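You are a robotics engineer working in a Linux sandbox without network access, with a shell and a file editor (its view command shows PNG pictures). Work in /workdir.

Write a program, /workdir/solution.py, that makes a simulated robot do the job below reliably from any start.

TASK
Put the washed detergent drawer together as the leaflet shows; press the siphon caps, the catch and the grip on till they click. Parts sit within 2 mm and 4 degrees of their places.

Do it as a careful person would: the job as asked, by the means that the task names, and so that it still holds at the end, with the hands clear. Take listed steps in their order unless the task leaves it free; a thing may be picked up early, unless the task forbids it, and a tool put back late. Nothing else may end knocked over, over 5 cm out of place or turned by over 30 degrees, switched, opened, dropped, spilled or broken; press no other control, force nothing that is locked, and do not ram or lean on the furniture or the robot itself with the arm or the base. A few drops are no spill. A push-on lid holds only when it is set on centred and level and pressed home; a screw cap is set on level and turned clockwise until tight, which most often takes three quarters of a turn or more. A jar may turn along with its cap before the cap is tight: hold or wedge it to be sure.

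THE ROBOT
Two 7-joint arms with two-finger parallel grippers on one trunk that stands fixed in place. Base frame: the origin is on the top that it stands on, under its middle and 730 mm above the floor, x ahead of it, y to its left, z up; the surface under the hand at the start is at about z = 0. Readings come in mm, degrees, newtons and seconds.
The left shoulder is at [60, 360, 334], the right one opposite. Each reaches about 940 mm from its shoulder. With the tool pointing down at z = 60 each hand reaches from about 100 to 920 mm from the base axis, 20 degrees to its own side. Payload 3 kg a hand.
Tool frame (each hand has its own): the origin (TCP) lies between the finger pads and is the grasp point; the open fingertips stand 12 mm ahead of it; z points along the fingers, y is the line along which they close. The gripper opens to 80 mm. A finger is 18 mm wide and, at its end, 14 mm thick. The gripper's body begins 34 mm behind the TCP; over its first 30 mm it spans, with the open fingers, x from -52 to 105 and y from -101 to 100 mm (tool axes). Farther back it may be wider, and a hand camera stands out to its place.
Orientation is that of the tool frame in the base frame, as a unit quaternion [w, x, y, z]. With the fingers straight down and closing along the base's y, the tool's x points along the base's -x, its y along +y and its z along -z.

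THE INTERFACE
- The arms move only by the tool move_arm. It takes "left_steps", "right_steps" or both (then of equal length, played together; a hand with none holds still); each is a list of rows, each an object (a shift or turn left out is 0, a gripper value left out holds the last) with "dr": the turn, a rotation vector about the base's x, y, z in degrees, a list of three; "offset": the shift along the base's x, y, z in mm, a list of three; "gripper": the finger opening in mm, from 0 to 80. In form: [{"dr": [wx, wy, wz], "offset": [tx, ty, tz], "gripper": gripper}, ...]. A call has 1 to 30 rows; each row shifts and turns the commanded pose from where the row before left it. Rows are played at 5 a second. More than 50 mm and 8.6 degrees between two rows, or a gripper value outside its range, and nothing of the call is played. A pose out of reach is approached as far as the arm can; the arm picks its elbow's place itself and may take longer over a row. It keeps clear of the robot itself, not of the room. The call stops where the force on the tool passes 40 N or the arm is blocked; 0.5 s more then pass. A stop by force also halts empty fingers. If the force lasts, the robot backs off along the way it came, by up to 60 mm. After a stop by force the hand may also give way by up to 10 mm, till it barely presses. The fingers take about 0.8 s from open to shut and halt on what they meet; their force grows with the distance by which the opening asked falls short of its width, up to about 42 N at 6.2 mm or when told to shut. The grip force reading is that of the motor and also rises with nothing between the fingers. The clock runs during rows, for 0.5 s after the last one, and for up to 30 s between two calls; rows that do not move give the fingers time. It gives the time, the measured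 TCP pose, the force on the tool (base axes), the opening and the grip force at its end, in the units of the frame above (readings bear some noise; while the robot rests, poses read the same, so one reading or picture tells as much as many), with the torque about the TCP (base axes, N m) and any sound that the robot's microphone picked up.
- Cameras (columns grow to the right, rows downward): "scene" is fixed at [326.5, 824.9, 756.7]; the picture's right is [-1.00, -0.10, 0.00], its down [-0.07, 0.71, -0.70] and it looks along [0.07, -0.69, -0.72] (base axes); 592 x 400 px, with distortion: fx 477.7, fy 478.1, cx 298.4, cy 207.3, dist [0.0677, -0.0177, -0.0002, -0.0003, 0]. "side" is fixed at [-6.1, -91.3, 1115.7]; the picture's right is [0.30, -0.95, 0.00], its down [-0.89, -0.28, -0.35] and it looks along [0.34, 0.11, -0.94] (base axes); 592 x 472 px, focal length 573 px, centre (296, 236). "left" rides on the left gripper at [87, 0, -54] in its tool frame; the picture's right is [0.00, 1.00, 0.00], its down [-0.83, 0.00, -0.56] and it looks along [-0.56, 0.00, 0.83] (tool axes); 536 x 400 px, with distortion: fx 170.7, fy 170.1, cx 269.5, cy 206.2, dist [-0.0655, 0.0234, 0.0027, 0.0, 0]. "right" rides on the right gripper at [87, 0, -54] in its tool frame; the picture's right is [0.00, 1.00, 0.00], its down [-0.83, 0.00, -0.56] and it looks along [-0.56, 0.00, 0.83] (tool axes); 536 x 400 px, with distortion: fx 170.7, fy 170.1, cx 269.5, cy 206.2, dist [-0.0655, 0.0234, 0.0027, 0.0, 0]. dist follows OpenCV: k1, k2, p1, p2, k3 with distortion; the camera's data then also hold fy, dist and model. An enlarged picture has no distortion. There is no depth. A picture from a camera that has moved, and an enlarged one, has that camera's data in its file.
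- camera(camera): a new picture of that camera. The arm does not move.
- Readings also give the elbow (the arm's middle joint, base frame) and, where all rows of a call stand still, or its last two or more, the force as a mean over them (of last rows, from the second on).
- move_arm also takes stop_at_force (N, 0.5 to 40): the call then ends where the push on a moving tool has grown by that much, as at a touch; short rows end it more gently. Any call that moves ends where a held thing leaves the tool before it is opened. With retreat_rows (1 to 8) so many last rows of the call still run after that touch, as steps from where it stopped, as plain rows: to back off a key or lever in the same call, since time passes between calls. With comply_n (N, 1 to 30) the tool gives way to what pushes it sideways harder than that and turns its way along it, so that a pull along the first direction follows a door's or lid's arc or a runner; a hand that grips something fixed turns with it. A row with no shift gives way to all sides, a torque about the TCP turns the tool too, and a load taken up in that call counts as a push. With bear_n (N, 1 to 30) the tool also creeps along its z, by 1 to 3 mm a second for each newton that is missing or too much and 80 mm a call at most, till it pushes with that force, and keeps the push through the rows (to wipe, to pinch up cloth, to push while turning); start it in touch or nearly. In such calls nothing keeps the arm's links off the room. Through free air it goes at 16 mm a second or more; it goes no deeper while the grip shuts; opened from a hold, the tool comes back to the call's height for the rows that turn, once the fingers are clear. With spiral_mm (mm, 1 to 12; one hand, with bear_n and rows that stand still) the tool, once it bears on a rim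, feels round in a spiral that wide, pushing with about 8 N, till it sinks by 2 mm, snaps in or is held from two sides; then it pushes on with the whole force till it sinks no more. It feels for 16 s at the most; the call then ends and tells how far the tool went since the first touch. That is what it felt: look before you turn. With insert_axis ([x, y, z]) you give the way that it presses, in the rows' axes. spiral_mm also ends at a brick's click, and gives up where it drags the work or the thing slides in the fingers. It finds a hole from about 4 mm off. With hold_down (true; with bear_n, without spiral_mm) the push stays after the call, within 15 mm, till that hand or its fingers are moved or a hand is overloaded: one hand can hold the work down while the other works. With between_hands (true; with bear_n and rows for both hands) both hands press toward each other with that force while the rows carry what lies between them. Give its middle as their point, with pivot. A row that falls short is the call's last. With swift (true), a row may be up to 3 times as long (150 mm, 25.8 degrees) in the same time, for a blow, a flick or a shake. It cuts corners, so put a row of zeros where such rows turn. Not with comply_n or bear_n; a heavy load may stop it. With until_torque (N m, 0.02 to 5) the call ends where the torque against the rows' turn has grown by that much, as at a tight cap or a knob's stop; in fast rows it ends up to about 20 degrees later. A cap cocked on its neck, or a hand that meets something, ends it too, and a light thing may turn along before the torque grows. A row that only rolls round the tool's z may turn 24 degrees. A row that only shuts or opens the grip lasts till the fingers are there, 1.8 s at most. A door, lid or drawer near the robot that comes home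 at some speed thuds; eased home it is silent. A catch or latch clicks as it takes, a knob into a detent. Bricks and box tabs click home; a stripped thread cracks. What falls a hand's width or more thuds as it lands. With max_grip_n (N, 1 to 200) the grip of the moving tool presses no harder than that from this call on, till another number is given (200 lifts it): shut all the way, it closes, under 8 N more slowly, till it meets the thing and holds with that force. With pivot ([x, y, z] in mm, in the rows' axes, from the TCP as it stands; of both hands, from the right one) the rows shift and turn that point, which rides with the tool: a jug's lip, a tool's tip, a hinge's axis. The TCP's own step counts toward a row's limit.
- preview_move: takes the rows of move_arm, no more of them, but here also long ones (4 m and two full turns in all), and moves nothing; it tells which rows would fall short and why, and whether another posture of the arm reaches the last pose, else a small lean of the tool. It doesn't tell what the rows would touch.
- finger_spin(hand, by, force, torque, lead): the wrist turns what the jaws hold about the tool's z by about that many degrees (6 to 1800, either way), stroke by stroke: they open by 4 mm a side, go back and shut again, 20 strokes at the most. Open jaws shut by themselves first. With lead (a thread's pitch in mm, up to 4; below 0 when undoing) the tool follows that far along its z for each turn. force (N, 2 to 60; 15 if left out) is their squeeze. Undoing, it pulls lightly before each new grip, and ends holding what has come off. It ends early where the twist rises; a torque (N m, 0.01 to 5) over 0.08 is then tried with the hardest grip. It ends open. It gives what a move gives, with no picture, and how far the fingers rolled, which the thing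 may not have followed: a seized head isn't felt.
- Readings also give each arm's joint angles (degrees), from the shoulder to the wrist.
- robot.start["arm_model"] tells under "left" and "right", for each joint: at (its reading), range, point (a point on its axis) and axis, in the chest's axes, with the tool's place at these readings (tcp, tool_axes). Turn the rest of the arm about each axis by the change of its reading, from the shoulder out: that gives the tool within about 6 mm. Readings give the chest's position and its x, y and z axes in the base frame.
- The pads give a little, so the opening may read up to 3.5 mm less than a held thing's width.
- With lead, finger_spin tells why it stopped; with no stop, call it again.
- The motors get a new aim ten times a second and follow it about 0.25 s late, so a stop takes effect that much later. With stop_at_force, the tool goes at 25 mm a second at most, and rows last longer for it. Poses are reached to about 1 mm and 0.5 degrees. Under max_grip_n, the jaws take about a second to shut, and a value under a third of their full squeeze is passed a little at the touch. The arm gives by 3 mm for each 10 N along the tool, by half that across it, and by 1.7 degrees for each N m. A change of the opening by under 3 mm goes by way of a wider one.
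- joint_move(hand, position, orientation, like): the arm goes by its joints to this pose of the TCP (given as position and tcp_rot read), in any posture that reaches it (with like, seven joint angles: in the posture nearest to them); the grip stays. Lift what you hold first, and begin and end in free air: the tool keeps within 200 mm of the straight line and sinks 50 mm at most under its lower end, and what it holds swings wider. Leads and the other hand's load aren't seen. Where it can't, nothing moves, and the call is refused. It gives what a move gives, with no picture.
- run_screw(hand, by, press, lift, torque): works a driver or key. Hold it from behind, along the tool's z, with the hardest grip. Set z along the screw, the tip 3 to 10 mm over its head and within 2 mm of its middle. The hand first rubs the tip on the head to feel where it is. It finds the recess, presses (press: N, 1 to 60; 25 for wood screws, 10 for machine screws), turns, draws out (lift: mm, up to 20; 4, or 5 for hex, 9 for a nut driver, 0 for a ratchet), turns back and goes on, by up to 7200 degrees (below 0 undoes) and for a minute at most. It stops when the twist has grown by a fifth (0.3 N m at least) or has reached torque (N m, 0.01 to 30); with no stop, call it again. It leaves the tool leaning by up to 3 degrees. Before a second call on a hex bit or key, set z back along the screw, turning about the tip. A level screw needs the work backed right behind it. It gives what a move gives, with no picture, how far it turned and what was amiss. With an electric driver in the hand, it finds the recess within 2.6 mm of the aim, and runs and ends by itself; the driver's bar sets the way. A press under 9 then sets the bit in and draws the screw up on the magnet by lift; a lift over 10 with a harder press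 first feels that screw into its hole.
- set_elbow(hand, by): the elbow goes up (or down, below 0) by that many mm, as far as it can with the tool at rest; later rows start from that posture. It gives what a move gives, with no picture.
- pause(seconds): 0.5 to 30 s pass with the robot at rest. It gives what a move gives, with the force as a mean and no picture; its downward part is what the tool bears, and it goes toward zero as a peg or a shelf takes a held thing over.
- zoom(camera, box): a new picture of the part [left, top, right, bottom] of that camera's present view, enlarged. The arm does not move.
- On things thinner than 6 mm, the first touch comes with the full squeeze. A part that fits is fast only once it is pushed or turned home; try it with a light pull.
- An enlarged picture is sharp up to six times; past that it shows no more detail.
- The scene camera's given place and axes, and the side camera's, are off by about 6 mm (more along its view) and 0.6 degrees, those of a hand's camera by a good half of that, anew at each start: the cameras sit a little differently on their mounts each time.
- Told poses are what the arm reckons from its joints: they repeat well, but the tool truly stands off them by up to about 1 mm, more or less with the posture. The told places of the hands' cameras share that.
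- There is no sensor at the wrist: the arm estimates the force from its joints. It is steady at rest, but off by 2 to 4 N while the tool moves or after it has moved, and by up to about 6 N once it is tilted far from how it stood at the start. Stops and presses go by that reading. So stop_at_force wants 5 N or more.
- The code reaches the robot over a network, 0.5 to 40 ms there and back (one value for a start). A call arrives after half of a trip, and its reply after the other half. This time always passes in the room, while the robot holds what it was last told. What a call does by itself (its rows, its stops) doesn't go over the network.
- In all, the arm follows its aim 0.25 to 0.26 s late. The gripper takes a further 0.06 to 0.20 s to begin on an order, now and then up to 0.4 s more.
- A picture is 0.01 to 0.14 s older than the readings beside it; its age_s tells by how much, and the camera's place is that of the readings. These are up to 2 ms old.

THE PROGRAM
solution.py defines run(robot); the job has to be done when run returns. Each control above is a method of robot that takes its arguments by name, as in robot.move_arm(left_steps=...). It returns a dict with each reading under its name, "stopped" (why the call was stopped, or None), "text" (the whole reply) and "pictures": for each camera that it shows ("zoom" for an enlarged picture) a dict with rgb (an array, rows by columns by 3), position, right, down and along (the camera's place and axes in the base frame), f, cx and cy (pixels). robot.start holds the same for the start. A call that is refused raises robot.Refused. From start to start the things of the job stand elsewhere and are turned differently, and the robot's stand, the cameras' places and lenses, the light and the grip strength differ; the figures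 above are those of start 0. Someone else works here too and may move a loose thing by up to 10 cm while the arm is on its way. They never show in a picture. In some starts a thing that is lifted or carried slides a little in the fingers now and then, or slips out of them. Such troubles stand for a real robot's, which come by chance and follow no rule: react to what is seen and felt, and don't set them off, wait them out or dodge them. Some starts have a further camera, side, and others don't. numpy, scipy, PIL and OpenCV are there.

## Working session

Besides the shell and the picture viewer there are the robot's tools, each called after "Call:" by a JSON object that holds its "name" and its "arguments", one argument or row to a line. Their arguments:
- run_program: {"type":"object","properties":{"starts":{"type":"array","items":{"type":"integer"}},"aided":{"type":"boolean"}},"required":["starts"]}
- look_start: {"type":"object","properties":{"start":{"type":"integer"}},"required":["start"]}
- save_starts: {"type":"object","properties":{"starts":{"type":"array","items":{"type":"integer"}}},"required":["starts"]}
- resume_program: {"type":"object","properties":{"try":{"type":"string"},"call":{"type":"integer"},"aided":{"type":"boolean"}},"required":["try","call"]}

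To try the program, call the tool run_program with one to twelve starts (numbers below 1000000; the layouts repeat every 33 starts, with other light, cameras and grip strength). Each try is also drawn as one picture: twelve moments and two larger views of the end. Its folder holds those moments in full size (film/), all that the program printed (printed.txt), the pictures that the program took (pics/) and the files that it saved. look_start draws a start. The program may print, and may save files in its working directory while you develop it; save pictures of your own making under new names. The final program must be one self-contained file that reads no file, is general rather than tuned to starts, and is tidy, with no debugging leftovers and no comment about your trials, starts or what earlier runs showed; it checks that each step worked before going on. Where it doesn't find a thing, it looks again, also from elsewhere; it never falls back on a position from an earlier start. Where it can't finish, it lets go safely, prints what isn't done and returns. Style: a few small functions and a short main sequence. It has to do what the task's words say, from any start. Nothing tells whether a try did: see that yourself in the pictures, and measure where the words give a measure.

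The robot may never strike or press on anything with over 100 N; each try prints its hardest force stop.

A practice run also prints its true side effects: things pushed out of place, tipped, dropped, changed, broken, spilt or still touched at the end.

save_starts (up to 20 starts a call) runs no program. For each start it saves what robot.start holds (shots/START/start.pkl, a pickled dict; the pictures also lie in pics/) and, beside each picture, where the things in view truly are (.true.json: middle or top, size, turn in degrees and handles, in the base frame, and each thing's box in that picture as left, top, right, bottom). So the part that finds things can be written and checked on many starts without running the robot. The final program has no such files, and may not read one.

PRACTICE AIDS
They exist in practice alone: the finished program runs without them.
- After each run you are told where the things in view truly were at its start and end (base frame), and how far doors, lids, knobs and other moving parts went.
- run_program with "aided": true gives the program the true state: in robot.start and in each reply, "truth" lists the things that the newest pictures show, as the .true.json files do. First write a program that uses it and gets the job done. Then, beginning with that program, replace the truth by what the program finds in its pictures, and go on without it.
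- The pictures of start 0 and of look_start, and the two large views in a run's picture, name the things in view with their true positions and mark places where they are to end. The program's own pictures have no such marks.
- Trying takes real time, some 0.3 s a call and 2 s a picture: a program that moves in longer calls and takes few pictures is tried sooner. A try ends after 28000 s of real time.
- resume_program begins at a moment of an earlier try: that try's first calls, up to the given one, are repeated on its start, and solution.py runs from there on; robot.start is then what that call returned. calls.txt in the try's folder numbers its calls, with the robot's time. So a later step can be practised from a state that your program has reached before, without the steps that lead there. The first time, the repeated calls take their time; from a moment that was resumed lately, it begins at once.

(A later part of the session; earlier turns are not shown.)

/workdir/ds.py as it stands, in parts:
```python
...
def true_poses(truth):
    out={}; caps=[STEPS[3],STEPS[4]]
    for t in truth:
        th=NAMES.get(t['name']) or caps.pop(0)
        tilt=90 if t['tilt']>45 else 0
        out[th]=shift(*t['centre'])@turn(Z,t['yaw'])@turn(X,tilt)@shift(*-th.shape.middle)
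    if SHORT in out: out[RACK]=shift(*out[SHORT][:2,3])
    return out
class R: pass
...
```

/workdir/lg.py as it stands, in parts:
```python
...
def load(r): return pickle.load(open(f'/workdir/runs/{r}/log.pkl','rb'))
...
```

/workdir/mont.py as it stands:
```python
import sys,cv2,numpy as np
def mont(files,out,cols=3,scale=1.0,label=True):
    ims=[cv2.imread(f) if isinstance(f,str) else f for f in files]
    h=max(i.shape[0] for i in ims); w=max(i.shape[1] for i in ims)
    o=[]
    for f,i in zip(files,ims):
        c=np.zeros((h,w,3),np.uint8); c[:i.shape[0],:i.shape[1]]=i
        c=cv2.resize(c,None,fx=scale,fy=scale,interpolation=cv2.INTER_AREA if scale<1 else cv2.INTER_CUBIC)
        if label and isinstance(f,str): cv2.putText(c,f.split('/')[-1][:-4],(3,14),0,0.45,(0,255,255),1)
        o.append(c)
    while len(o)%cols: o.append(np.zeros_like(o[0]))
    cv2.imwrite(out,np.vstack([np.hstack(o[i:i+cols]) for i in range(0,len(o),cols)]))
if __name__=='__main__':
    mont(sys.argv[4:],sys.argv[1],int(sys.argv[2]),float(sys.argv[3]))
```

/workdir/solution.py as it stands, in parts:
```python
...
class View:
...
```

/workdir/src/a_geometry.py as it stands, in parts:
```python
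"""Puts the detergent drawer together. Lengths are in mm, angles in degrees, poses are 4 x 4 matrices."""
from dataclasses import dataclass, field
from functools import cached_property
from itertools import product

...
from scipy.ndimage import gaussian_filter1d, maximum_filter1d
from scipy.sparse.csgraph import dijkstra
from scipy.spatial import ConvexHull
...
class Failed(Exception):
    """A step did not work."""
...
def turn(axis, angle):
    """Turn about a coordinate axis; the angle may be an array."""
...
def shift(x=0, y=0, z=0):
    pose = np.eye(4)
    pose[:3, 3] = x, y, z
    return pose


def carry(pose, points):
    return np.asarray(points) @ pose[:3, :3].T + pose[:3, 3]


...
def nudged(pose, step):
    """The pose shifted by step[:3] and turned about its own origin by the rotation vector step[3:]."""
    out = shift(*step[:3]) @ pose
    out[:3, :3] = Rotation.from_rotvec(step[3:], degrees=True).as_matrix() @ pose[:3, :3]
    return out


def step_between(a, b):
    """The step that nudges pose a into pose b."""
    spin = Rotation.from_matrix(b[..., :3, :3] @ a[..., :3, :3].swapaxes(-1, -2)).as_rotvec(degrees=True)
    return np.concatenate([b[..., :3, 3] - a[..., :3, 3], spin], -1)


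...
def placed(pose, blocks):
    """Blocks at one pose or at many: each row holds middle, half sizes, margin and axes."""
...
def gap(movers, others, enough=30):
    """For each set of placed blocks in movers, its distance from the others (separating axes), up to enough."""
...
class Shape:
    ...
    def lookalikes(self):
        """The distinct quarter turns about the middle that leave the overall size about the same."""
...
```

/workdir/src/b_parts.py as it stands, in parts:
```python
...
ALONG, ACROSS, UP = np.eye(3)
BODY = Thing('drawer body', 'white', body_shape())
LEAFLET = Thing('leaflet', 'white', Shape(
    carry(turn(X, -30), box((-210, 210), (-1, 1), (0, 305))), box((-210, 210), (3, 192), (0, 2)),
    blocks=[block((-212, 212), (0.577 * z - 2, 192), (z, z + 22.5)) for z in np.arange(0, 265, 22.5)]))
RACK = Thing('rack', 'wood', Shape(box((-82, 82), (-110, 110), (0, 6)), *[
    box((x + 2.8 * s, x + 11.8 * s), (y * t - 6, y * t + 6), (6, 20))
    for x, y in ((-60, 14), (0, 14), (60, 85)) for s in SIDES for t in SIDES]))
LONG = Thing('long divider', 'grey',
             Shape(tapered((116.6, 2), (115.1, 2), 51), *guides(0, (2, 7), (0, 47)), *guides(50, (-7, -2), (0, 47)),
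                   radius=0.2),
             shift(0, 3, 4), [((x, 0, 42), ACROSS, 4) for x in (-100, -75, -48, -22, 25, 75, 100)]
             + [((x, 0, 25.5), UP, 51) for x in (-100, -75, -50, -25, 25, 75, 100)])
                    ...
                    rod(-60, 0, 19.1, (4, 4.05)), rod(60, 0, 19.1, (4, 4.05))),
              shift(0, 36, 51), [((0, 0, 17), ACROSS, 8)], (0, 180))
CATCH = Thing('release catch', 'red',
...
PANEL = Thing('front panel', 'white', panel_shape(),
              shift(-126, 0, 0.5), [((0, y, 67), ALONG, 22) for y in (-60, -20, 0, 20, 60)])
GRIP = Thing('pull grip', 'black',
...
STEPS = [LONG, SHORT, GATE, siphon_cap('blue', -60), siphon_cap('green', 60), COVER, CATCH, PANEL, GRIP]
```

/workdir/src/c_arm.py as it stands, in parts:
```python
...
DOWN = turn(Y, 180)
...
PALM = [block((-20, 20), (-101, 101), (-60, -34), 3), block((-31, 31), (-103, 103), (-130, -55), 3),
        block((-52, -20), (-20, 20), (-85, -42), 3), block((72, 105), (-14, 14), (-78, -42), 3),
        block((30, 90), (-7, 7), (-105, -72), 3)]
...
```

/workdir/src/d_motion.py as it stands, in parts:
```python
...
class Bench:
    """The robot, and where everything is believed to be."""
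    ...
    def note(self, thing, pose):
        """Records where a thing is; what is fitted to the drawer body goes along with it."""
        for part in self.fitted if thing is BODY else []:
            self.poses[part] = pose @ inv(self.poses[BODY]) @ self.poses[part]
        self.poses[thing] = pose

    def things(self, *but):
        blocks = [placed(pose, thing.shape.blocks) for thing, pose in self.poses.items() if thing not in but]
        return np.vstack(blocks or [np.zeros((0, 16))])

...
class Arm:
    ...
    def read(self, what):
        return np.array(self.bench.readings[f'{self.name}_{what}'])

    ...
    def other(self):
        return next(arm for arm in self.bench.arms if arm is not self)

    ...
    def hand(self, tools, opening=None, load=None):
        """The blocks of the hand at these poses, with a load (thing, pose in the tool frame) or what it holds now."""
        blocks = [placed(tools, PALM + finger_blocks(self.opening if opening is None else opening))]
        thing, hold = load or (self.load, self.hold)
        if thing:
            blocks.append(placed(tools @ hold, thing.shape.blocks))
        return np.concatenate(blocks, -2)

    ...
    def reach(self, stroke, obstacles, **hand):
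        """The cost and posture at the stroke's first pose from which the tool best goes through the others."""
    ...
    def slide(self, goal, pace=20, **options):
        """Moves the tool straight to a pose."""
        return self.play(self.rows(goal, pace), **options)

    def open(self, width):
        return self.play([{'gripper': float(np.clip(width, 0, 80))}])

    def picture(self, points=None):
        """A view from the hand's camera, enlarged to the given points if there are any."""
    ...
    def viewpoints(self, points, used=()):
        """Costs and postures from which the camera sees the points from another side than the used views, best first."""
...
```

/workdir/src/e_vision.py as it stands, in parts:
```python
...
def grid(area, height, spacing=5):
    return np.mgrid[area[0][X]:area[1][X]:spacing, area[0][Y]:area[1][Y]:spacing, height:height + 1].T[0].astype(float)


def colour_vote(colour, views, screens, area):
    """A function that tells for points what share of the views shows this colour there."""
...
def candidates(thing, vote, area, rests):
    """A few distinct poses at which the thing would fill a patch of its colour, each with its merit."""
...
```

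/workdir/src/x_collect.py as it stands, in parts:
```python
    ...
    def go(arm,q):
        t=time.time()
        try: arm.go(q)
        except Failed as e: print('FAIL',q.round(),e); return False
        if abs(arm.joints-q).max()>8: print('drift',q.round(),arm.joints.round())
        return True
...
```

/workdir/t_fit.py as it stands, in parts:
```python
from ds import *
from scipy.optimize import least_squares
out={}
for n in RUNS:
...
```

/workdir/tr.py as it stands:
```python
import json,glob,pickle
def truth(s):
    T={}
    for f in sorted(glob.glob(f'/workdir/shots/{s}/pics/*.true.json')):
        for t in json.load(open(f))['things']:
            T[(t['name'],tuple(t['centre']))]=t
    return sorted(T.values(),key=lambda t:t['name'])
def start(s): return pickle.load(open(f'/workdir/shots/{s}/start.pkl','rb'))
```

```bash
cd /workdir && python3 - <<'EOF'
p='src/b_parts.py'; s=open(p).read()
def rep(a,b):
    global s
    assert a in s,a
    s=s.replace(a,b)
rep("((0, 0, 17), ACROSS, 8)","((0, 0, 18), ACROSS, 8)"); rep("(0, y, 67)","(0, y, 70)")
open(p,'w').write(s)
EOF
cat > src/f_finding.py <<'EOF'
# ---------------------------------------------------------------- finding the things

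GOOD_MATCH = 0.27


def survey(bench):
    """Takes fresh wide views of the whole table."""
    bench.views = []
    for arm, side in zip(bench.arms, (1, -1)):
        for x, y, yaw in ((330, 340, 0), (240, 130, 20), (400, 60, 50), (560, 330, 165)):
            tool = turn(Z, -side * yaw) @ DOWN @ turn(Y, 15)
            tool = shift(*(x, side * y, 480) - (tool @ arm.mount)[:3, 3]) @ tool
            joints = arm.reach([tool], bench.obstacles())[1]
            if joints is not None:
                arm.go(joints)
                bench.views.append(arm.picture())


def measure_table(bench):
    everywhere = np.array([(-300, -1100), (1000, 1100)])
    places = grid(everywhere, 0, 10)
    table = colour_vote('table', bench.views, bench.things(), everywhere)(places) > 0.6
    xs, ys = places[0, table.sum(0) > 35, X], places[table.sum(1) > 25, 0, Y]
    bench.area = np.array([(xs.min(), ys.min()), (xs.max(), ys.max())])


def leeway_of(thing, pose):
    """How far the pose of a thing at rest may be off."""
    return (8, 8, 0.8, 0.4, 0.4, 6) if pose[Z, Z] > 0.99 and thing is not LONG else (8, 8, 3, 3, 3, 6)


def variants(thing, pose):
    """The poses that a rough look may have taken for this one."""
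    poses = [pose @ flip for flip in thing.shape.lookalikes()]
    return [p for p in poses if p[Z, Z] > pose[Z, Z] - 0.5 and abs(p[Z, :3] @ pose[Z, :3]) > 0.7]


def search(bench, thing):
    """Rough poses of the thing in the wide views, likeliest first."""
    screens, found = bench.things(thing), []
    vote = colour_vote(thing.colour, bench.views, screens, bench.area)
    options = candidates(thing, vote, bench.area, [np.eye(4)] + [turn(X, 90)] * (thing is LONG))
    for merit, guess in options:
        if merit > 0.4 * options[0][0]:
            size = thing.shape.size.max()
            leeway = np.maximum(leeway_of(thing, guess), (size / 10, size / 10, 2, 0, 0, 0))
            pose, match = max((fit(thing, pose, bench.views, screens, leeway, (size / 5, 16))
                               for pose in variants(thing, guess)), key=lambda result: result[1])
            found.append((merit * match, pose))
    return [pose for _, pose in sorted(found, key=lambda option: -option[0])]


def look_at(thing, pose, arms, used=()):
    """A close view of a thing, from another side than the used views."""
    points = carry(pose, thing.shape.bounds)
    options = [(cost, joints, arm) for arm in arms for cost, joints in islice(arm.viewpoints(points, used), 0, 20, 5)]
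    for _, joints, arm in sorted(options, key=lambda option: option[0]):
        with suppress(Failed):
            arm.go(joints)
            return arm.picture(points)
    raise Failed(f'no camera gets a view of the {thing.name}')


def inspect(bench, thing, guess, arms):
    """Looks closely where the thing is supposed to be, till it is clear how it lies. Tells whether it is there."""
    screens, views, pose = bench.things(thing), [], guess
    reaches = (max(16, thing.shape.size.max() / 6), 16, 6, 2.5, 1.5)
    while len(views) < 4:
        views.append(look_at(thing, pose, arms, views))
        leeway = leeway_of(thing, guess)
        pose = max((fit(thing, p, views[-1:], screens, leeway, reaches) for p in variants(thing, pose)),
                   key=lambda result: result[1])[0]
        options = variants(thing, pose)
        matches = np.array([[fit(thing, p, [view], screens, leeway, (4, 1.5))[1] for view in views] for p in options])
        order = np.argsort(-matches.sum(1))
        pose, best, rivals = options[order[0]], matches[order[0]], matches[order[1:]].sum(1)
        if best[-1] > GOOD_MATCH and best.sum() - rivals.max(initial=0) > 0.1:
            break
        if best.max() < GOOD_MATCH:
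            pose = guess
            if len(views) == 2:
                return False
    bench.note(thing, pose)
    return True


def calibrate(arm):
    """Finds how the camera truly sits on the hand, from views of the drawer body from three sides."""
    bench, views = arm.bench, []
    while len(views) < 3:
        views.append(look_at(BODY, bench.poses[BODY], [arm], views))
    fits = [fit(BODY, bench.poses[BODY], [view], bench.things(BODY), (8, 8, 5, 0.6, 0.6, 4)) for view in views]
    if min(match for _, match in fits) < GOOD_MATCH:
        raise Failed('the drawer body is not where it was')
    seen = [carry(inv(view.camera) @ pose, BODY.shape.bounds) for view, (pose, _) in zip(views, fits)]

    def unpack(x):
        return arm.told_mount @ nudged(np.eye(4), x[:6]), shift(*x[6:8]) @ turn(Z, x[8])

    def misfit(x):
        mount, body = unpack(x)
        errors = [carry(view.tool @ mount, corners) - carry(body, BODY.shape.bounds) for view, corners in zip(views, seen)]
        return np.append(errors, x[:6] / (4, 4, 4, 0.5, 0.5, 0.5))

    body = fits[0][0]
    best = least_squares(misfit, [*np.zeros(6), *body[:2, 3], np.degrees(np.arctan2(body[Y, X], body[X, X]))])
    if abs(best.fun).max() > 3:
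        raise Failed('the drawer body moved while it was measured')
    arm.mount, bench.poses[BODY] = unpack(best.x)


def locate(bench, thing):
    """Finds the thing exactly: where it was last seen, or else anywhere on the table."""
    if thing in bench.poses and inspect(bench, thing, bench.poses[thing], bench.arms):
        return
    bench.poses.pop(thing, None)
    survey(bench)
    if not any(inspect(bench, thing, guess, bench.arms) for guess in search(bench, thing)[:4]):
        raise Failed(f'the {thing.name} was not found')


def take_stock(bench):
    for arm in bench.arms:
        arm.slide(shift(-40, 0, 60) @ arm.tool, 40)
    survey(bench)
    measure_table(bench)
    for thing in (LEAFLET, BODY):
        bench.note(thing, search(bench, thing)[0])
    for arm in reversed(bench.arms):
        calibrate(arm)
    for thing in (RACK, *STEPS[1:], LONG):
        bench.note(thing, search(bench, thing)[0])


EOF
cat > src/g_handling.py <<'EOF'
# ---------------------------------------------------------------- handling the things

PICK_SLACK, RELEASE_SLACK, HOVER = 18, 12, 60


def holds(thing):
    """The ways to hold a thing: how unsteady each is, the thing's pose in the tool frame, and its width there."""
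    found = []
    for (point, closing, width), flip, lean in product(thing.pinches, (0, 180), range(0, 360, 15)):
        tool, approach = shift(*point), ACROSS if closing @ UP else -UP
        tool[:3, :3] = np.column_stack([np.cross(closing, approach), closing, approach])
        found.append((norm(point[:2]) / 40, inv(tool @ turn(Z, flip) @ turn(Y, lean)), width))
    free = gap(placed(np.array([hold for _, hold, _ in found]), thing.shape.blocks), placed(np.eye(4), PALM))
    return [option for option, distance in zip(found, free) if distance > 2]


def lift_height(bench, thing, pose):
    """How far the thing has to rise from a pose to be clear of what is around it."""
    heights = np.arange(0, 90, 2)
    lifted = placed(np.array([shift(z=height) @ pose for height in heights]), thing.shape.blocks)
    return heights[gap(lifted, bench.obstacles(thing, LEAFLET)) < 6].max(initial=0) + 2


def hand_cost(arm, thing, pose, options, slack_):
    """For each hold, how awkward the hand alone stands at the thing."""
    tools = np.array([pose @ inv(hold) for _, hold, _ in options])
    hands = np.array([arm.hand(tool, width + slack_) for tool, (_, _, width) in zip(tools, options)])
    free = gap(hands[:, :len(PALM) + 6], bench_obstacles := arm.bench.obstacles(thing))
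    near = gap(hands[:, :len(PALM) + 6], bench_obstacles[1:], 12)
    return np.where(free > 1, np.degrees(np.arccos(-tools[:, Z, Z].clip(-1, 1))) / 20 + (12 - near) / 5, np.inf)


def pick_stroke(pose, hold):
    tool = pose @ inv(hold)
    return [tool @ shift(z=-HOVER), tool @ shift(z=-HOVER / 2), shift(z=30) @ tool, tool]


def put_stroke(bench, thing, pose, hold):
    tool, height = pose @ inv(hold), lift_height(bench, thing, pose) + 25
    return [shift(z=height) @ tool, shift(z=height / 2) @ tool, tool]


def plan_transfer(bench, thing, targets):
    """The best arm, hold and postures to take the thing from where it is to one of the target poses."""
    pose, options, obstacles, tries, best = bench.poses[thing], holds(thing), bench.obstacles(thing), [], (np.inf,)
    at_pick = hand_cost(bench.arms[0], thing, pose, options, PICK_SLACK) + [unsteady for unsteady, _, _ in options]
    for target in targets:
        costs = at_pick + 2 * hand_cost(bench.arms[0], thing, target, options, RELEASE_SLACK)
        tries += [(cost, i, target) for i, cost in enumerate(costs) if cost < np.inf]

    @cache
    def picking(arm, i):
        return arm.reach(pick_stroke(pose, options[i][1]), obstacles, opening=options[i][2] + PICK_SLACK)

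    for (cost, i, target), arm in product(sorted(tries, key=lambda option: option[0]), bench.arms):
        if cost + 2.5 < best[0] and cost + picking(arm, i)[0] + 1 < best[0]:
            _, hold, width = options[i]
            putting = arm.reach(put_stroke(bench, thing, target, hold), obstacles, opening=width + RELEASE_SLACK)
            best = min(best, (cost + picking(arm, i)[0] + putting[0], arm, hold, width, picking(arm, i)[1], target),
                       key=lambda option: option[0])
    return best


def seats(bench, thing):
    return [bench.poses[BODY] @ thing.seat @ turn(Z, angle) for angle in thing.alike]


def settle(arm, goal):
    """Brings the tool exactly to a pose nearby."""
    for _ in range(4):
        error = step_between(arm.tool, goal)
        if norm(error[:3]) < 0.5 and norm(error[3:]) < 0.3:
            return
        arm.slide(goal)


def pick(arm, thing, hold, width, joints):
    bench = arm.bench
    arm.go(joints)
    guess = bench.poses[thing]
    view = arm.picture(carry(guess, thing.shape.bounds))
    pose, match = fit(thing, guess, [view], bench.things(thing), np.minimum(leeway_of(thing, guess), 3), (8, 3, 1.5, 1))
    if match < GOOD_MATCH:
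        raise Failed(f'the {thing.name} is not where it was')
    if len(thing.alike) > 2:
        pose[:3, :3] = guess[:3, :3]
    bench.note(thing, pose)
    arm.open(width + PICK_SLACK)
    arm.slide(pose @ inv(hold) @ shift(z=-30))
    settle(arm, pose @ inv(hold))
    arm.hold = inv(arm.tool) @ pose
    arm.open(0)
    if not width - 4 < arm.opening < width + 2:
        raise Failed(f'the fingers missed the {thing.name}')
    arm.slide(shift(z=lift_height(bench, thing, pose) + 25) @ arm.tool, 10)
    arm.load = thing
    del bench.poses[thing]


def aim(arm, target):
    """Measures the held thing and the drawer body together; gives the tool pose that puts one on the other."""
    bench, thing = arm.bench, arm.load
    held = arm.tool @ arm.hold
    view = arm.picture(carry(held, thing.shape.bounds))
    held, match = fit(thing, view.tool @ arm.hold, [view], bench.things(), (2, 1, 1, 0.5, 1.5, 0.5), (6, 2.5, 1.5, 1), arm.tool)
    if match > GOOD_MATCH:
        arm.hold = inv(view.tool) @ held
    view = arm.picture(carry(bench.poses[BODY], BODY.shape.bounds))
    screens = np.vstack([bench.things(BODY), placed(held, thing.shape.blocks)])
    body, match = fit(BODY, bench.poses[BODY], [view], screens, (4, 4, 0.8, 0.4, 0.4, 2), (10, 4, 2, 1.5))
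    if match < GOOD_MATCH - 0.05:
        raise Failed('the drawer body is not where it was')
    bench.note(BODY, body)
    return body @ target @ inv(arm.hold)


def insert(arm, thing, width, target):
    bench = arm.bench
    stroke = put_stroke(bench, thing, bench.poses[BODY] @ target, arm.hold)
    arm.go(arm.reach(stroke[:-1] + [shift(z=3) @ stroke[-1]], bench.obstacles(BODY, *bench.fitted))[1])
    seated = aim(arm, target)
    settle(arm, shift(z=lift_height(bench, thing, bench.poses[BODY] @ target) - 3) @ seated)
    arm.slide(shift(z=-3) @ seated, 2, stop_at_force=10)
    print('  left over', step_between(seated, arm.tool).round(1))
    if thing.clicks or arm.tool[Z, 3] - seated[Z, 3] > 1.5:
        arm.slide(shift(z=-12) @ arm.tool, 1, stop_at_force=25)
        print('  left over', step_between(seated, arm.tool).round(1))
    arm.open(width + RELEASE_SLACK)
    arm.load = None
    bench.note(thing, bench.poses[BODY] @ target)
    bench.fitted.append(thing)
    arm.slide(arm.tool @ shift(z=-HOVER))
    arm.open(80)


def check(arm, thing, target):
    bench, views = arm.bench, []
    for _ in range(2):
        views.append(look_at(BODY, bench.poses[BODY], [arm], views))
        body, match = fit(BODY, bench.poses[BODY], views[-1:], bench.things(BODY), (6, 6, 0.8, 0.4, 0.4, 3))
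        bench.note(BODY, body)
        view = arm.picture(carry(bench.poses[thing], thing.shape.bounds))
        pose, good = fit(thing, bench.poses[thing], [view], bench.things(thing), (0.5, 0.5, 4, 1, 1, 0.5), (8, 3, 1.5))
        print('  CHECK', thing.name, step_between(target, inv(body) @ pose).round(1), round(match, 2), round(good, 2))


def assemble(bench, thing):
    locate(bench, thing)
    plan = plan_transfer(bench, thing, seats(bench, thing))
    if plan[0] == np.inf:
        raise Failed('no plan')
    _, arm, hold, width, joints, target = plan
    target = inv(bench.poses[BODY]) @ target
    pick(arm, thing, hold, width, joints)
    insert(arm, thing, width, target)
    check(arm, thing, target)


def run(robot):
    bench = Bench(robot)
    take_stock(bench)
    for thing in STEPS:
        assemble(bench, thing)
EOF
python3 - <<'EOF'
p='/workdir/src/a_geometry.py'; s=open(p).read()
s=s.replace("from dataclasses","from contextlib import suppress\nfrom dataclasses").replace("import cached_property","import cache, cached_property").replace("import product","import islice, product").replace("from scipy.sparse","from scipy.optimize import least_squares\nfrom scipy.sparse")
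open(p,'w').write(s)
EOF
sed -i 's/\[a-f\]_/[a-h]_/' ds.py
cat > t_plan.py <<'EOF'
from ds import *
import tr
def world(n):
    r=R(); r.start=tr.start(n); b=Bench(r); T=true_poses(tr.truth(n)); b.poses=dict(T)
    if RACK not in T: T[RACK]=shift(348,525)
    b.area=T[RACK][:2,3]+[(-408,-1015),(432,365)]
    for a in b.arms: b.readings[a.name+'_joint angles']=a.REST*a.signs
    return b,T
if __name__=='__main__':
  for n in map(int,sys.argv[1:]):
    b,T=world(n); line=f'{n:2d}'; t=time.time()
    for th in STEPS:
        if th in T:
            p=plan_transfer(b,th,seats(b,th))
            line+=' | '+th.name.split()[-1][:3]+(' NONE      ' if p[0]==np.inf else ' %s %4.1f %3.0f'%(p[1].name[0],p[0],np.degrees(np.arccos(-(p[5]@inv(p[2]))[2,2].clip(-1,1)))))
        else: line+=' | ?             '
        b.poses[th]=seats(b,th)[0]
    print(line,'%.0fs'%(time.time()-t),flush=True)
EOF
python3 t_plan.py $(seq 0 16) > /tmp/a.txt 2>&1 & python3 t_plan.py $(seq 17 32) > /tmp/b.txt 2>&1; wait; cat /tmp/a.txt /tmp/b.txt
```

```text
 0 | div l  3.0   0 | div l  4.1   0 | gat l  4.1   0 | cap r  2.7   0 | cap l  4.4   0 | cov r  5.7   0 | cat l  5.1   0 | pan l  4.2   0 | gri l  4.7   0 6s
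 1 | div r  2.8   0 | div l  4.5   0 | gat r  4.4  15 | cap l  2.7   0 | cap r  3.7   0 | cov l  4.8   0 | cat NONE       | pan r  3.9   0 | gri r  4.1   0 6s
 2 | div NONE       | div r  2.7   0 | gat r  6.2  15 | cap r  4.6   0 | cap l  4.0   0 | cov r  6.0   0 | cat r 13.1  15 | pan r  3.8   0 | gri r  4.5   0 14s
 3 | div r  2.8   0 | div r  2.7   0 | gat r  2.2   0 | cap NONE       | cap l  3.6   0 | cov r  5.5   0 | cat NONE       | pan r  3.8   0 | gri l  4.5   0 6s
 4 | div NONE       | div r  5.8  15 | gat l  6.7   0 | cap NONE       | cap l  4.1   0 | cov r  6.0   0 | cat r  7.3   0 | pan NONE       | gri NONE       13s
 5 | div r  7.0   0 | div l  4.2   0 | gat l  4.7   0 | cap r  2.5   0 | cap r  3.4   0 | cov l 11.6  30 | cat l  7.6   0 | pan r  4.0   0 | gri r  4.2   0 8s
 6 | div l  2.5   0 | div r  2.9   0 | gat r  2.4   0 | cap r  2.8   0 | cap r  4.4   0 | cov l  4.4   0 | cat l  4.5   0 | pan r  3.7   0 | gri r  5.2   0 8s
 7 | div r  3.0   0 | div r  2.9   0 | gat r  2.3   0 | cap r  4.2   0 | cap r  3.4   0 | cov r  6.1   0 | cat r  6.6   0 | pan r  4.3   0 | gri l  4.8   0 12s
 8 | div l 10.6  15 | div l  4.1   0 | gat l  4.1   0 | cap l  2.9   0 | cap r  3.7   0 | cov l  9.6   0 | cat l  5.0   0 | pan r  3.8   0 | gri l  5.7   0 7s
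 9 | div r  2.6   0 | div r  2.7   0 | gat r  2.0   0 | cap r  2.9   0 | cap r  9.7  15 | cov l  4.4   0 | cat l  8.3   0 | pan l  8.9   0 | gri l  5.4   0 8s
10 | div r  2.5   0 | div r  2.8   0 | gat r  1.9   0 | cap l  2.9   0 | cap l  3.8   0 | cov NONE       | cat NONE       | pan r  3.8   0 | gri NONE       6s
11 | div NONE       | div r  2.8   0 | gat r  5.0   0 | cap l  2.7   0 | cap l  9.4  15 | cov r  6.3   0 | cat l  6.5   0 | pan r  3.9   0 | gri r  4.3   0 7s
12 | div r  6.5  15 | div r  3.0   0 | gat r  2.0   0 | cap l  3.4   0 | cap l  3.5   0 | cov l  4.5   0 | cat NONE       | pan r  4.5   0 | gri r  4.4   0 9s
13 | div NONE       | div r  2.7   0 | gat r  1.9   0 | cap l  3.0   0 | cap l  4.4   0 | cov l  4.9   0 | cat r  5.1   0 | pan r  3.6   0 | gri r  4.4   0 8s
14 | div r  2.4   0 | div r  2.8   0 | gat r  2.2   0 | cap l  3.2   0 | cap l  3.4   0 | cov l  4.4   0 | cat l  4.5   0 | pan r  3.9   0 | gri l  4.9   0 7s
15 | div l  3.9   0 | div l  6.2   0 | gat r  4.7  15 | cap l  3.4   0 | cap r  3.6   0 | cov r  6.0   0 | cat r  6.3   0 | pan r  5.2   0 | gri l  4.4   0 12s
16 | div l  4.0   0 | div r  2.7   0 | gat r  2.0   0 | cap l  2.9   0 | cap r  7.2   0 | cov l  4.9   0 | cat r 10.2  15 | pan r  4.4   0 | gri NONE       10s
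17 | div r  2.7   0 | div r  3.2   0 | gat r  2.4   0 | cap l  3.0   0 | cap l  3.5   0 | cov l  4.6   0 | cat NONE       | pan r  7.5   0 | gri l  7.0   0 9s
18 | div NONE       | div l  4.1   0 | gat l  4.1   0 | cap r  2.8   0 | cap l  3.7   0 | cov l  4.2   0 | cat NONE       | pan r  4.1   0 | gri l  4.5   0 7s
19 | div NONE       | div r  8.4   0 | gat r  2.0   0 | cap NONE       | cap r  7.7   0 | cov r 11.2  15 | cat r  7.2   0 | pan r  4.8   0 | gri l  4.6   0 22s
20 | div l  3.6   0 | div r  2.7   0 | gat r  2.5   0 | cap r  6.0   0 | cap r  4.2   0 | cov r  6.1   0 | cat l 10.1   0 | pan r 10.0   0 | gri NONE       13s
21 | div r  3.0   0 | div r  5.9  15 | gat r  5.5  15 | cap r  2.8   0 | cap l  4.1   0 | cov r  4.3   0 | cat NONE       | pan r  6.2   0 | gri NONE       8s
22 | div NONE       | div r  2.9   0 | gat r  2.0   0 | cap r  5.6   0 | cap l  4.0   0 | cov r  6.2   0 | cat r  4.6   0 | pan l  3.9   0 | gri r  6.8   0 8s
23 | div l  5.0   0 | div l  5.9   0 | gat r  4.5  15 | cap r  3.2   0 | cap r  7.1   0 | cov l  6.1   0 | cat r  5.9   0 | pan r  3.6   0 | gri r  4.1   0 10s
24 | div l  2.7   0 | div l  2.7   0 | gat l  2.6   0 | cap r  3.3   0 | cap r  5.3   0 | cov r  5.7   0 | cat r  6.9   0 | pan r  4.2   0 | gri l  5.2   0 7s
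25 | div l  2.6   0 | div r  2.8   0 | gat r  2.9   0 | cap NONE       | cap l  4.1   0 | cov l  8.7  15 | cat r  9.7  15 | pan r 12.2  15 | gri NONE       17s
26 | div NONE       | div l  4.6   0 | gat l  6.6   0 | cap r  5.4   0 | cap r  4.0   0 | cov r  4.5   0 | cat NONE       | pan l  4.5   0 | gri r  5.7   0 9s
27 | div l  2.5   0 | div r  2.6   0 | gat r  1.9   0 | cap l  3.2   0 | cap r  3.5   0 | cov r  6.0   0 | cat l  5.6   0 | pan l  3.9   0 | gri NONE       6s
28 | div NONE       | div r  2.9   0 | gat r  2.3   0 | cap l  8.3  15 | cap r  3.5   0 | cov l  4.6   0 | cat l 11.2   0 | pan r  3.6   0 | gri r  5.4   0 10s
29 | div l  2.3   0 | div r  2.7   0 | gat r  2.3   0 | cap l  2.9   0 | cap l  3.7   0 | cov l  4.3   0 | cat NONE       | pan r  4.0   0 | gri r  6.1   0 6s
30 | div l  8.7   0 | div l  5.2   0 | gat l  8.1  15 | cap l  3.2   0 | cap r  3.5   0 | cov r  4.3   0 | cat r 10.8  15 | pan l  3.9   0 | gri r  4.4   0 11s
31 | div l  6.0   0 | div r  2.7   0 | gat r  2.1   0 | cap l  3.0   0 | cap l  3.5   0 | cov l  4.7   0 | cat l  4.5   0 | pan r  3.8   0 | gri r  4.3   0 6s
32 | div r  7.7  15 | div r  2.7   0 | gat r  2.1   0 | cap l  3.1   0 | cap l  5.3   0 | cov l  4.4   0 | cat NONE       | pan l  3.9   0 | gri l  4.5   0 7s
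```

```bash
cd /workdir && cat > src/x_debug.py <<'EOF'


# ================================================================ practice only
import pickle, sys, time, traceback, re
np.set_printoptions(suppress=True, precision=1, linewidth=200)
_D = dict(views=[], fits=[], marks=[]); _LOG = open('log.txt', 'w'); _B = []
def _log(*a):
    print('%4d %5.0f' % (_D.get('n', 0), _B[0].readings['t'] if _B else 0), *a, file=_LOG, flush=True)
def _p(pose): return f"{pose[:3,3]} yaw {np.degrees(np.arctan2(pose[1,0],pose[0,0])):.1f} tilt {np.degrees(np.arccos(min(1,abs(pose[2,2])))):.1f}"
class _Robot:
    def __init__(s, r): s.r = r; s.start = r.start; s.Refused = r.Refused; s.seen = {}
    def __getattr__(s, name):
        def f(**k):
            _D['n'] = _D.get('n', 0) + 1; who = sys._getframe(1)
            while who.f_code.co_name in ('call', 'play', 'slide', 'open'): who = who.f_back
            try: r = getattr(s.r, name)(**k)
            except s.Refused as e: _log('REFUSED', name, e); raise
            for t in r.get('truth') or []:
                key = t['name'], tuple(t['centre']), t['yaw'], t['tilt']
                if key not in s.seen: s.seen[key] = 1; _log('   truth', *key)
            if name in ('move_arm', 'joint_move', 'pause'):
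                h = k.get('hand') or ('left' if 'left_steps' in k else 'right'); rows = k.get(h + '_steps', [])
                extra = [l for l in r['text'].splitlines() if l.strip() and not re.match(r'(t:|left_|right_|chest|truth)', l)]
                _log('  ', who.f_code.co_name, h[0], name[:5], len(rows) or '', np.sum([x.get('offset', [0, 0, 0]) for x in rows], 0) if rows else '',
                     {a: b for a, b in k.items() if a not in ('hand', 'position', 'orientation', 'like', h + '_steps')} or '', '->', r[h + '_position'], 'F', r[h + '_ft_force'], 'w', r[h + '_grip_width'], ' '.join(extra)[:260])
            return r
        return f
_view = View.__init__
def _init(s, arm, picture):
    _view(s, arm, picture); s.index = len(_D['views']); _B[:] = [arm.bench]
    _D['views'].append(dict(jpg=cv2.imencode('.jpg', s.rgb, [1, 96, cv2.IMWRITE_JPEG_SAMPLING_FACTOR, cv2.IMWRITE_JPEG_SAMPLING_FACTOR_444])[1], lens=s.lens, tool=s.tool, robot=s.robot, arm=arm.name, mount=arm.mount, n=_D['n'], wide='dist' in picture,
                            poses={t.name: p for t, p in arm.bench.poses.items()}))
View.__init__ = _init
_fit = fit
def fit(thing, guess, views, screens, *a, **k):
    pose, match = _fit(thing, guess, views, screens, *a, **k)
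    if len(views) == 1:
        _log('   fit', len(_D['fits']), 'view', views[0].index, thing.name, 'match %.2f' % match, 'moved', step_between(guess, pose), _p(pose))
        _D['fits'].append(dict(view=views[0].index, thing=thing.name, guess=guess, pose=pose, match=match, screens=screens, a=a, k=k))
    return pose, match
def _traced(name):
    f = globals()[name]
    def g(*a, **k):
        label = ' '.join([name] + [x.name for x in a if isinstance(x, (Thing, Arm))]); _log('>', label); t = time.process_time()
        if _B:
            b = _B[0]; _D['marks'].append(dict(label=label, n=_D['n'], poses={t.name: p for t, p in b.poses.items()}, fitted=[t.name for t in b.fitted], area=b.area, views=[v.index for v in b.views],
                readings={k: v for k, v in b.readings.items() if k.startswith(('left', 'right'))}, arms=[(x.mount, x.load and x.load.name, x.hold) for x in b.arms]))
        try: out = f(*a, **k)
        except Failed as e: _log('< FAILED', label, ':', e); raise
        _log('<', label, 'cpu %.0f' % (time.process_time() - t), _p(out[0]) if name == 'search' and out else out if isinstance(out, (bool, float, np.bool_)) else ''); return out
    globals()[name] = g
for _n in 'survey search inspect calibrate locate plan_transfer pick aim insert check assemble hand_over set_down press_home seated refresh clear_away'.split():
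    if _n in globals(): _traced(_n)
_run = run
def run(robot):
    t = time.time()
    try: _run(_Robot(robot))
    except Exception: print(traceback.format_exc()[-500:]); _log(traceback.format_exc())
    finally:
        _D['start'] = robot.start; pickle.dump(_D, open('log.pkl', 'wb')); print('real %.0f cpu %.0f' % (time.time() - t, time.process_time()))
EOF
cat > build.sh <<'EOF'
#!/bin/sh
# build.sh -> final program; build.sh debug -> with the practice log
cd /workdir; cat src/[a-h]_*.py $( [ "$1" = debug ] && echo src/x_debug.py ) > solution.py; python3 -m py_compile solution.py && wc -l solution.py
EOF
chmod +x build.sh; ./build.sh debug; df -h . | tail -1
```

```text
1096 solution.py
/dev/vda        252G  2.1G   80G   3% /
```

Call:
{"name": "run_program", "arguments": {
  "starts": [39,47,24,40],
  "aided": true
}}

```text
start 39: the program ran to its end; ended at 208 s after 105 calls; force stops 0; side effects: none; picture: runs/009_start39/film.png
truly, at the start (base frame, mm): detergent drawer body middle [365.0, 65.0, 28.0], turned -95.0 degrees; long divider middle [469.0, 368.0, 26.0], turned 96.0 degrees; short divider middle [348.0, 375.0, 29.0], turned -90.0 degrees; liquid gate middle [288.0, 375.0, 37.0], turned -90.0 degrees; filling cover middle [418.0, -321.0, 11.0], turned -116.0 degrees; front panel middle [606.0, -265.0, 41.0], turned -172.0 degrees; siphon cap middle [390.0, -129.0, 20.0], turned 128.0 degrees; siphon cap middle [144.0, 54.0, 20.0], turned 106.0 degrees; pull grip middle [190.0, -64.0, 8.0], turned 96.0 degrees; release catch middle [205.0, -171.0, 15.0], turned -132.0 degrees; leaflet middle [655.0, 63.0, 133.0], turned -85.0 degrees
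truly, at the end (base frame, mm): detergent drawer body middle [365.0, 65.0, 28.0], turned -95.0 degrees; long divider middle [369.0, 78.0, 30.0], turned -95.0 degrees; short divider middle [395.0, 75.0, 62.0], turned 176.0 degrees; liquid gate middle [288.0, 375.0, 37.0], turned -90.0 degrees; filling cover middle [418.0, -321.0, 11.0], turned -116.0 degrees; front panel middle [606.0, -265.0, 41.0], turned -172.0 degrees; siphon cap middle [390.0, -129.0, 20.0], turned 128.0 degrees; siphon cap middle [144.0, 54.0, 20.0], turned 106.0 degrees; pull grip middle [190.0, -64.0, 8.0], turned 96.0 degrees; release catch middle [205.0, -171.0, 15.0], turned -132.0 degrees
  left over [-0.3 -0.8  2.8 -0.7 -0.   0.1]
  left over [-0.1 -1.   2.6 -0.6  0.2  0.1]
  CHECK long divider [-0.1  0.2 -0.2 -0.1 -0.3 -0. ] 0.53 0.56
  CHECK long divider [ 0.  -0.1  0.5 -0.6  0.1 -0.1] 0.5 0.53
  left over [ 0.5  0.4 45.9 -0.3  0.1  0.5]
  left over [ 2.3  0.5 41.9  0.1  0.5  0.5]
  CHECK short divider [-0.3 -0.   3.2  0.2  1.   0.8] 0.49 0.36
  CHECK short divider [ 0.1  0.1 -2.3 -0.3  0.2 -0. ] 0.47 0.06
ch, thing)
    ~~~~~~~~^^^^^^^^^^^^^^
  File "solution.py", line 1084, in g
    try: out = f(*a, **k)
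               ~^^^^^^^^^
  File "solution.py", line 1027, in assemble
    pick(arm, thing, hold, width, joints)
    ~~~~^^^^^^^^^^^^^^^^^^^^^^^^^^^^^^^^^
  File "solution.py", line 1084, in g
    try: out = f(*a, **k)
               ~^^^^^^^^^
  File "solution.py", line 957, in pick
    raise Failed(f'the {thing.name} is not where it was')
<run_path>.Failed: the liquid gate is not where it was

real 264 cpu 89

start 47: the program ran to its end; ended at 562 s after 361 calls; force stops 0; side effects: none; picture: runs/009_start47/film.png
truly, at the start (base frame, mm): detergent drawer body middle [388.0, -8.0, 28.0], turned -82.0 degrees; long divider middle [176.0, 101.0, 26.0], turned -135.0 degrees; short divider middle [348.0, 325.0, 29.0], turned -90.0 degrees; liquid gate middle [288.0, 325.0, 37.0], turned -90.0 degrees; filling cover middle [287.0, -374.0, 11.0], turned -2.0 degrees; front panel middle [589.0, -224.0, 41.0], turned 5.0 degrees; siphon cap middle [253.0, -90.0, 20.0], turned 159.0 degrees; siphon cap middle [422.0, -287.0, 20.0], turned -121.0 degrees; pull grip middle [165.0, -145.0, 8.0], turned 79.0 degrees; release catch middle [331.0, -267.0, 15.0], turned 26.0 degrees; leaflet middle [638.0, 128.0, 133.0], turned -80.0 degrees
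truly, at the end (base frame, mm): detergent drawer body middle [388.0, -10.0, 28.0], turned -83.0 degrees; long divider middle [389.0, 4.0, 30.0], turned -83.0 degrees; short divider middle [422.0, 8.0, 27.0], turned -172.0 degrees; liquid gate middle [352.0, 11.0, 6.0], turned -175.0 degrees; filling cover middle [422.0, 9.0, 62.0], turned -83.0 degrees; front panel middle [370.0, 130.0, 43.0], turned -83.0 degrees; siphon cap middle [415.0, 68.0, 27.0], turned -48.0 degrees; siphon cap middle [430.0, -51.0, 28.0], turned -80.0 degrees; pull grip middle [369.0, 137.0, 85.0], turned -83.0 degrees; release catch middle [403.0, -132.0, 45.0], turned -83.0 degrees; leaflet middle [638.0, 128.0, 133.0], turned -80.0 degrees
  left over [0.1 0.9 2.8 0.3 0.  0.2]
  left over [0.5 1.1 2.8 0.1 0.2 0.2]
  CHECK long divider [ 0.1 -0.1  0.9 -0.8  0.  -0.1] 0.42 0.44
  CHECK long divider [0.2 0.2 0.7 0.5 0.3 0.2] 0.42 0.41
  left over [-0.5  0.3 -3.8 -0.3  0.1 -0.1]
  CHECK short divider [ 0.7 -0.1  4.1  0.1  0.8  0.2] 0.41 0.46
  CHECK short divider [-0.4 -0.1  1.3  0.3  2.8 -0.1] 0.45 0.37
  left over [ 0.2  0.7 44.9  0.  -0.1  0.3]
  left over [ 3.2  1.  39.1 -0.   0.3 -0.3]
  CHECK liquid gate [ 0.5  0.   0.  -0.2 -2.1  1.8] 0.42 0.33
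  CHECK liquid gate [0.  0.  0.1 0.1 0.  0.1] 0.45 0.09
  left over [ 0.8  0.2  1.2  0.1  0.1 -0.1]
  left over [ 0.3  0.3 -0.2  0.  -0.  -0.1]
  CHECK blue siphon cap [ 0.1  0.1  0.7 -0.6 -0.5  0. ] 0.52 0.47
  CHECK blue siphon cap [-0.1  0.7 -0.   0.3  0.5  0. ] 0.53 0.45
  left over [-0.1 -0.3  7.3 -0.1  0.7  0.1]
  left over [-0.7 -0.6  6.5 -0.3  1.2 -0. ]
  CHECK green siphon cap [ 0.8 -0.3  1.5  0.1  0.   0. ] 0.46 0.29
  CHECK green siphon cap [-0.  -0.1  1.4 -0.6  0.1  0. ] 0.52 0.42
  left over [ 0.3 -0.4  3.9  0.  -0.1  0.3]
  left over [ 0.7 -0.9  3.8 -0.1 -0.3  0.4]
  CHECK filling cover [ 0.2 -0.   4.  -0.3 -0.   0.4] 0.49 0.49
  CHECK filling cover [-0.4  0.3  4.1  0.5  0.1  0.4] 0.51 0.51
  left over [-0.1 -0.2  0.1  0.3 -0.1 -0.1]
  left over [ 0.7 -0.8 -0.1  0.1 -0.1 -0.1]
  CHECK release catch [-0.  -0.3 -0.1 -0.2  0.5 -0.2] 0.48 0.57
  CHECK release catch [-0.1  0.   0.5  0.5 -0.5 -0.4] 0.51 0.53
  left over [ 0.1  0.1  5.8 -0.2 -0.1 -0. ]
  left over [ 0.4  0.4  1.5 -0.1 -0.1 -0. ]
  CHECK front panel [-0.  -0.1  1.9  0.1 -0.5 -0. ] 0.47 0.36
  CHECK front panel [-0.  -0.1  1.8  0.1 -0.5  0.1] 0.5 0.39
  left over [ 0.   0.3  9.2  0.3 -0.5 -0.2]
  left over [-0.2  0.5  7.6  0.  -0.6 -0.2]
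  CHECK pull grip [ 0.4  0.3  4.1 -0.2 -0.  -0.2] 0.55 0.48
  CHECK pull grip [ 0.1  0.2  3.3  0.1  1.3 -0. ] 0.51 0.38
real 536 cpu 115

start 24: the program ran to its end; ended at 362 s after 206 calls; force stops 0; side effects: dd siphon b is still touched; picture: runs/009_start24/film.png
truly, at the start (base frame, mm): detergent drawer body middle [390.0, -234.0, 28.0], turned -94.0 degrees; long divider middle [248.0, -17.0, 26.0], turned 166.0 degrees; short divider middle [348.0, 125.0, 29.0], turned -90.0 degrees; liquid gate middle [288.0, 125.0, 37.0], turned -90.0 degrees; filling cover middle [164.0, -636.0, 11.0], turned 19.0 degrees; front panel middle [583.0, -528.0, 41.0], turned -39.0 degrees; siphon cap middle [400.0, -570.0, 20.0], turned -16.0 degrees; siphon cap middle [318.0, -414.0, 20.0], turned -92.0 degrees; pull grip middle [214.0, -165.0, 8.0], turned 24.0 degrees; release catch middle [296.0, -494.0, 15.0], turned -24.0 degrees; leaflet middle [638.0, -177.0, 133.0], turned -92.0 degrees
truly, at the end (base frame, mm): detergent drawer body middle [397.0, -236.0, 28.0], turned -94.0 degrees; long divider middle [400.0, -223.0, 30.0], turned -94.0 degrees; short divider middle [437.0, -224.0, 62.0], turned 178.0 degrees; liquid gate middle [361.0, -270.0, 35.0], turned -5.0 degrees; filling cover middle [164.0, -636.0, 11.0], turned 19.0 degrees; front panel middle [583.0, -528.0, 41.0], turned -39.0 degrees; siphon cap middle [439.0, -165.0, 28.0], turned 116.0 degrees; siphon cap middle [319.0, -414.0, 51.0], turned -92.0 degrees; pull grip middle [214.0, -165.0, 8.0], turned 24.0 degrees; release catch middle [296.0, -494.0, 15.0], turned -24.0 degrees; leaflet middle [638.0, -177.0, 133.0], turned -92.0 degrees
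  left over [-0.1 -0.7  4.5 -0.7 -0.2  0.1]
  left over [ 0.9 -1.9  4.4 -0.6 -0.1 -0.1]
  CHECK long divider [-0.   0.4  1.   0.1  0.2 -0. ] 0.53 0.58
  CHECK long divider [ 0.3  0.   0.  -0.6  0.1 -0.1] 0.52 0.65
  left over [ 0.4  0.5 52.1  0.3 -0.2 -0. ]
  left over [ 0.4  0.4 45.3  0.2 -0.9  0.1]
  CHECK short divider [-0.1 -0.  -6.9 -0.3 -0.4  0.1] 0.45 0.1
  CHECK short divider [ 0.2 -0.  -7.5 -0.1  0.6 -0.1] 0.49 0.09
  left over [ 0.4 -1.3  5.8 -0.2 -0.3  0.2]
  left over [ 0.4 -2.   5.8 -0.4 -0.3  0.1]
  CHECK liquid gate [ 0.   0.   1.8  0.5 -0.9 -0.2] 0.52 0.5
  CHECK liquid gate [ 0.3  0.2 -0.3  0.   0.1 -0.2] 0.49 0.45
  left over [ 0.  -0.4 29.7 -0.5 -0.3 -0.3]
  left over [ 1.2  0.8 27.1 -2.  -0.8 -0.4]
  CHECK blue siphon cap [-0.1  0.2  0.9 -0.6 -0.3 -0. ] 0.51 0.13
  CHECK blue siphon cap [ 0.1 -0.2  1.6  0.3  0.1 -0. ] 0.48 0.55
g
    try: out = f(*a, **k)
               ~^^^^^^^^^
  File "solution.py", line 993, in insert
    arm.go(arm.reach(stroke[:-1] + [shift(z=3) @ stroke[-1]], bench.obstacles(BODY, *bench.fitted))[1])
    ~~~~~~^^^^^^^^^^^^^^^^^^^^^^^^^^^^^^^^^^^^^^^^^^^^^^^^^^^^^^^^^^^^^^^^^^^^^^^^^^^^^^^^^^^^^^^^^^^^^
  File "solution.py", line 514, in go
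    raise Failed(f'the {self.name} arm could not move: {why}') from why
<run_path>.Failed: the right arm could not move: it found no way there; nothing moved

real 375 cpu 98

start 40: the program ran to its end; ended at 341 s after 207 calls; force stops 0; side effects: dd cover is still touched; picture: runs/009_start40/film.png
truly, at the start (base frame, mm): detergent drawer body middle [244.0, 117.0, 28.0], turned 59.0 degrees; long divider middle [408.0, 375.0, 32.0], turned -90.0 degrees; short divider middle [348.0, 375.0, 29.0], turned -90.0 degrees; liquid gate middle [288.0, 375.0, 37.0], turned -90.0 degrees; filling cover middle [262.0, -410.0, 11.0], turned -69.0 degrees; front panel middle [590.0, -294.0, 41.0], turned 173.0 degrees; siphon cap middle [290.0, -91.0, 20.0], turned -7.0 degrees; siphon cap middle [499.0, -251.0, 20.0], turned 154.0 degrees; pull grip middle [362.0, -134.0, 8.0], turned 150.0 degrees; release catch middle [154.0, -118.0, 15.0], turned -110.0 degrees; leaflet middle [620.0, 195.0, 133.0], turned -97.0 degrees
truly, at the end (base frame, mm): detergent drawer body middle [164.0, 157.0, 28.0], turned 76.0 degrees; long divider middle [157.0, 144.0, 30.0], turned 76.0 degrees; short divider middle [125.0, 153.0, 27.0], turned -14.0 degrees; liquid gate middle [205.0, 206.0, 57.0], turned 39.0 degrees; filling cover middle [209.0, 124.0, 99.0], turned -122.0 degrees; front panel middle [590.0, -294.0, 41.0], turned 173.0 degrees; siphon cap middle [110.0, 95.0, 27.0], turned -1.0 degrees; siphon cap middle [139.0, 211.0, 28.0], turned -37.0 degrees; pull grip middle [362.0, -134.0, 8.0], turned 150.0 degrees; release catch middle [154.0, -118.0, 15.0], turned -110.0 degrees; leaflet middle [620.0, 195.0, 133.0], turned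 -97.0 degrees
  left over [-0.4  0.6 -0.  -0.2  0.2 -0.1]
  CHECK long divider [ 0.   0.5  0.2 -0.3  0.1  0. ] 0.52 0.6
  CHECK long divider [0.2 0.2 1.1 0.9 0.2 0.2] 0.5 0.54
  left over [-0.1  0.2 -4.1  0.1  0.1 -0. ]
  CHECK short divider [ 0.2 -0.   4.1  0.2  0.3 -0.5] 0.55 0.7
  CHECK short divider [-0.1  0.1  0.6 -0.4  1.5 -0. ] 0.53 0.7
  left over [ 0.1  0.7 46.2  0.  -0.5 -0.1]
  left over [-0.9  3.1 40.8  0.1 -0.9 -0.1]
  CHECK liquid gate [ 0.7  0.1 -9.5 -0.5  2.4 -0.1] 0.5 0.09
  CHECK liquid gate [ 0.2 -0.1 -7.7  0.2  0.8  0. ] 0.49 0.04
  left over [-0.1  0.5  0.8 -0.1 -0.  -0.2]
  left over [-0.1 -0.3 -0.3 -0.  -0.  -0.2]
  CHECK blue siphon cap [ 0.2 -0.1 -0.1  0.  -0.5 -0. ] 0.53 0.52
  CHECK blue siphon cap [-0.1 -0.5 -0.2 -0.9 -0.   0. ] 0.51 0.39
  left over [ 1.  -0.5  7.3 -0.2 -0.3  0.2]
  left over [ 0.2  0.6  6.6 -0.5 -0.6  0.2]
  CHECK green siphon cap [-0.3 -0.2  1.2  0.5 -0.2  0. ] 0.54 0.35
  CHECK green siphon cap [ 0.1  0.3  1.3  0.4 -0.1 -0. ] 0.51 0.4
ine 1028, in assemble
    insert(arm, thing, width, target)
    ~~~~~~^^^^^^^^^^^^^^^^^^^^^^^^^^^
  File "solution.py", line 1084, in g
    try: out = f(*a, **k)
               ~^^^^^^^^^
  File "solution.py", line 994, in insert
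    seated = aim(arm, target)
  File "solution.py", line 1084, in g
    try: out = f(*a, **k)
               ~^^^^^^^^^
  File "solution.py", line 985, in aim
    raise Failed('the drawer body is not where it was')
<run_path>.Failed: the drawer body is not where it was

real 383 cpu 96
```

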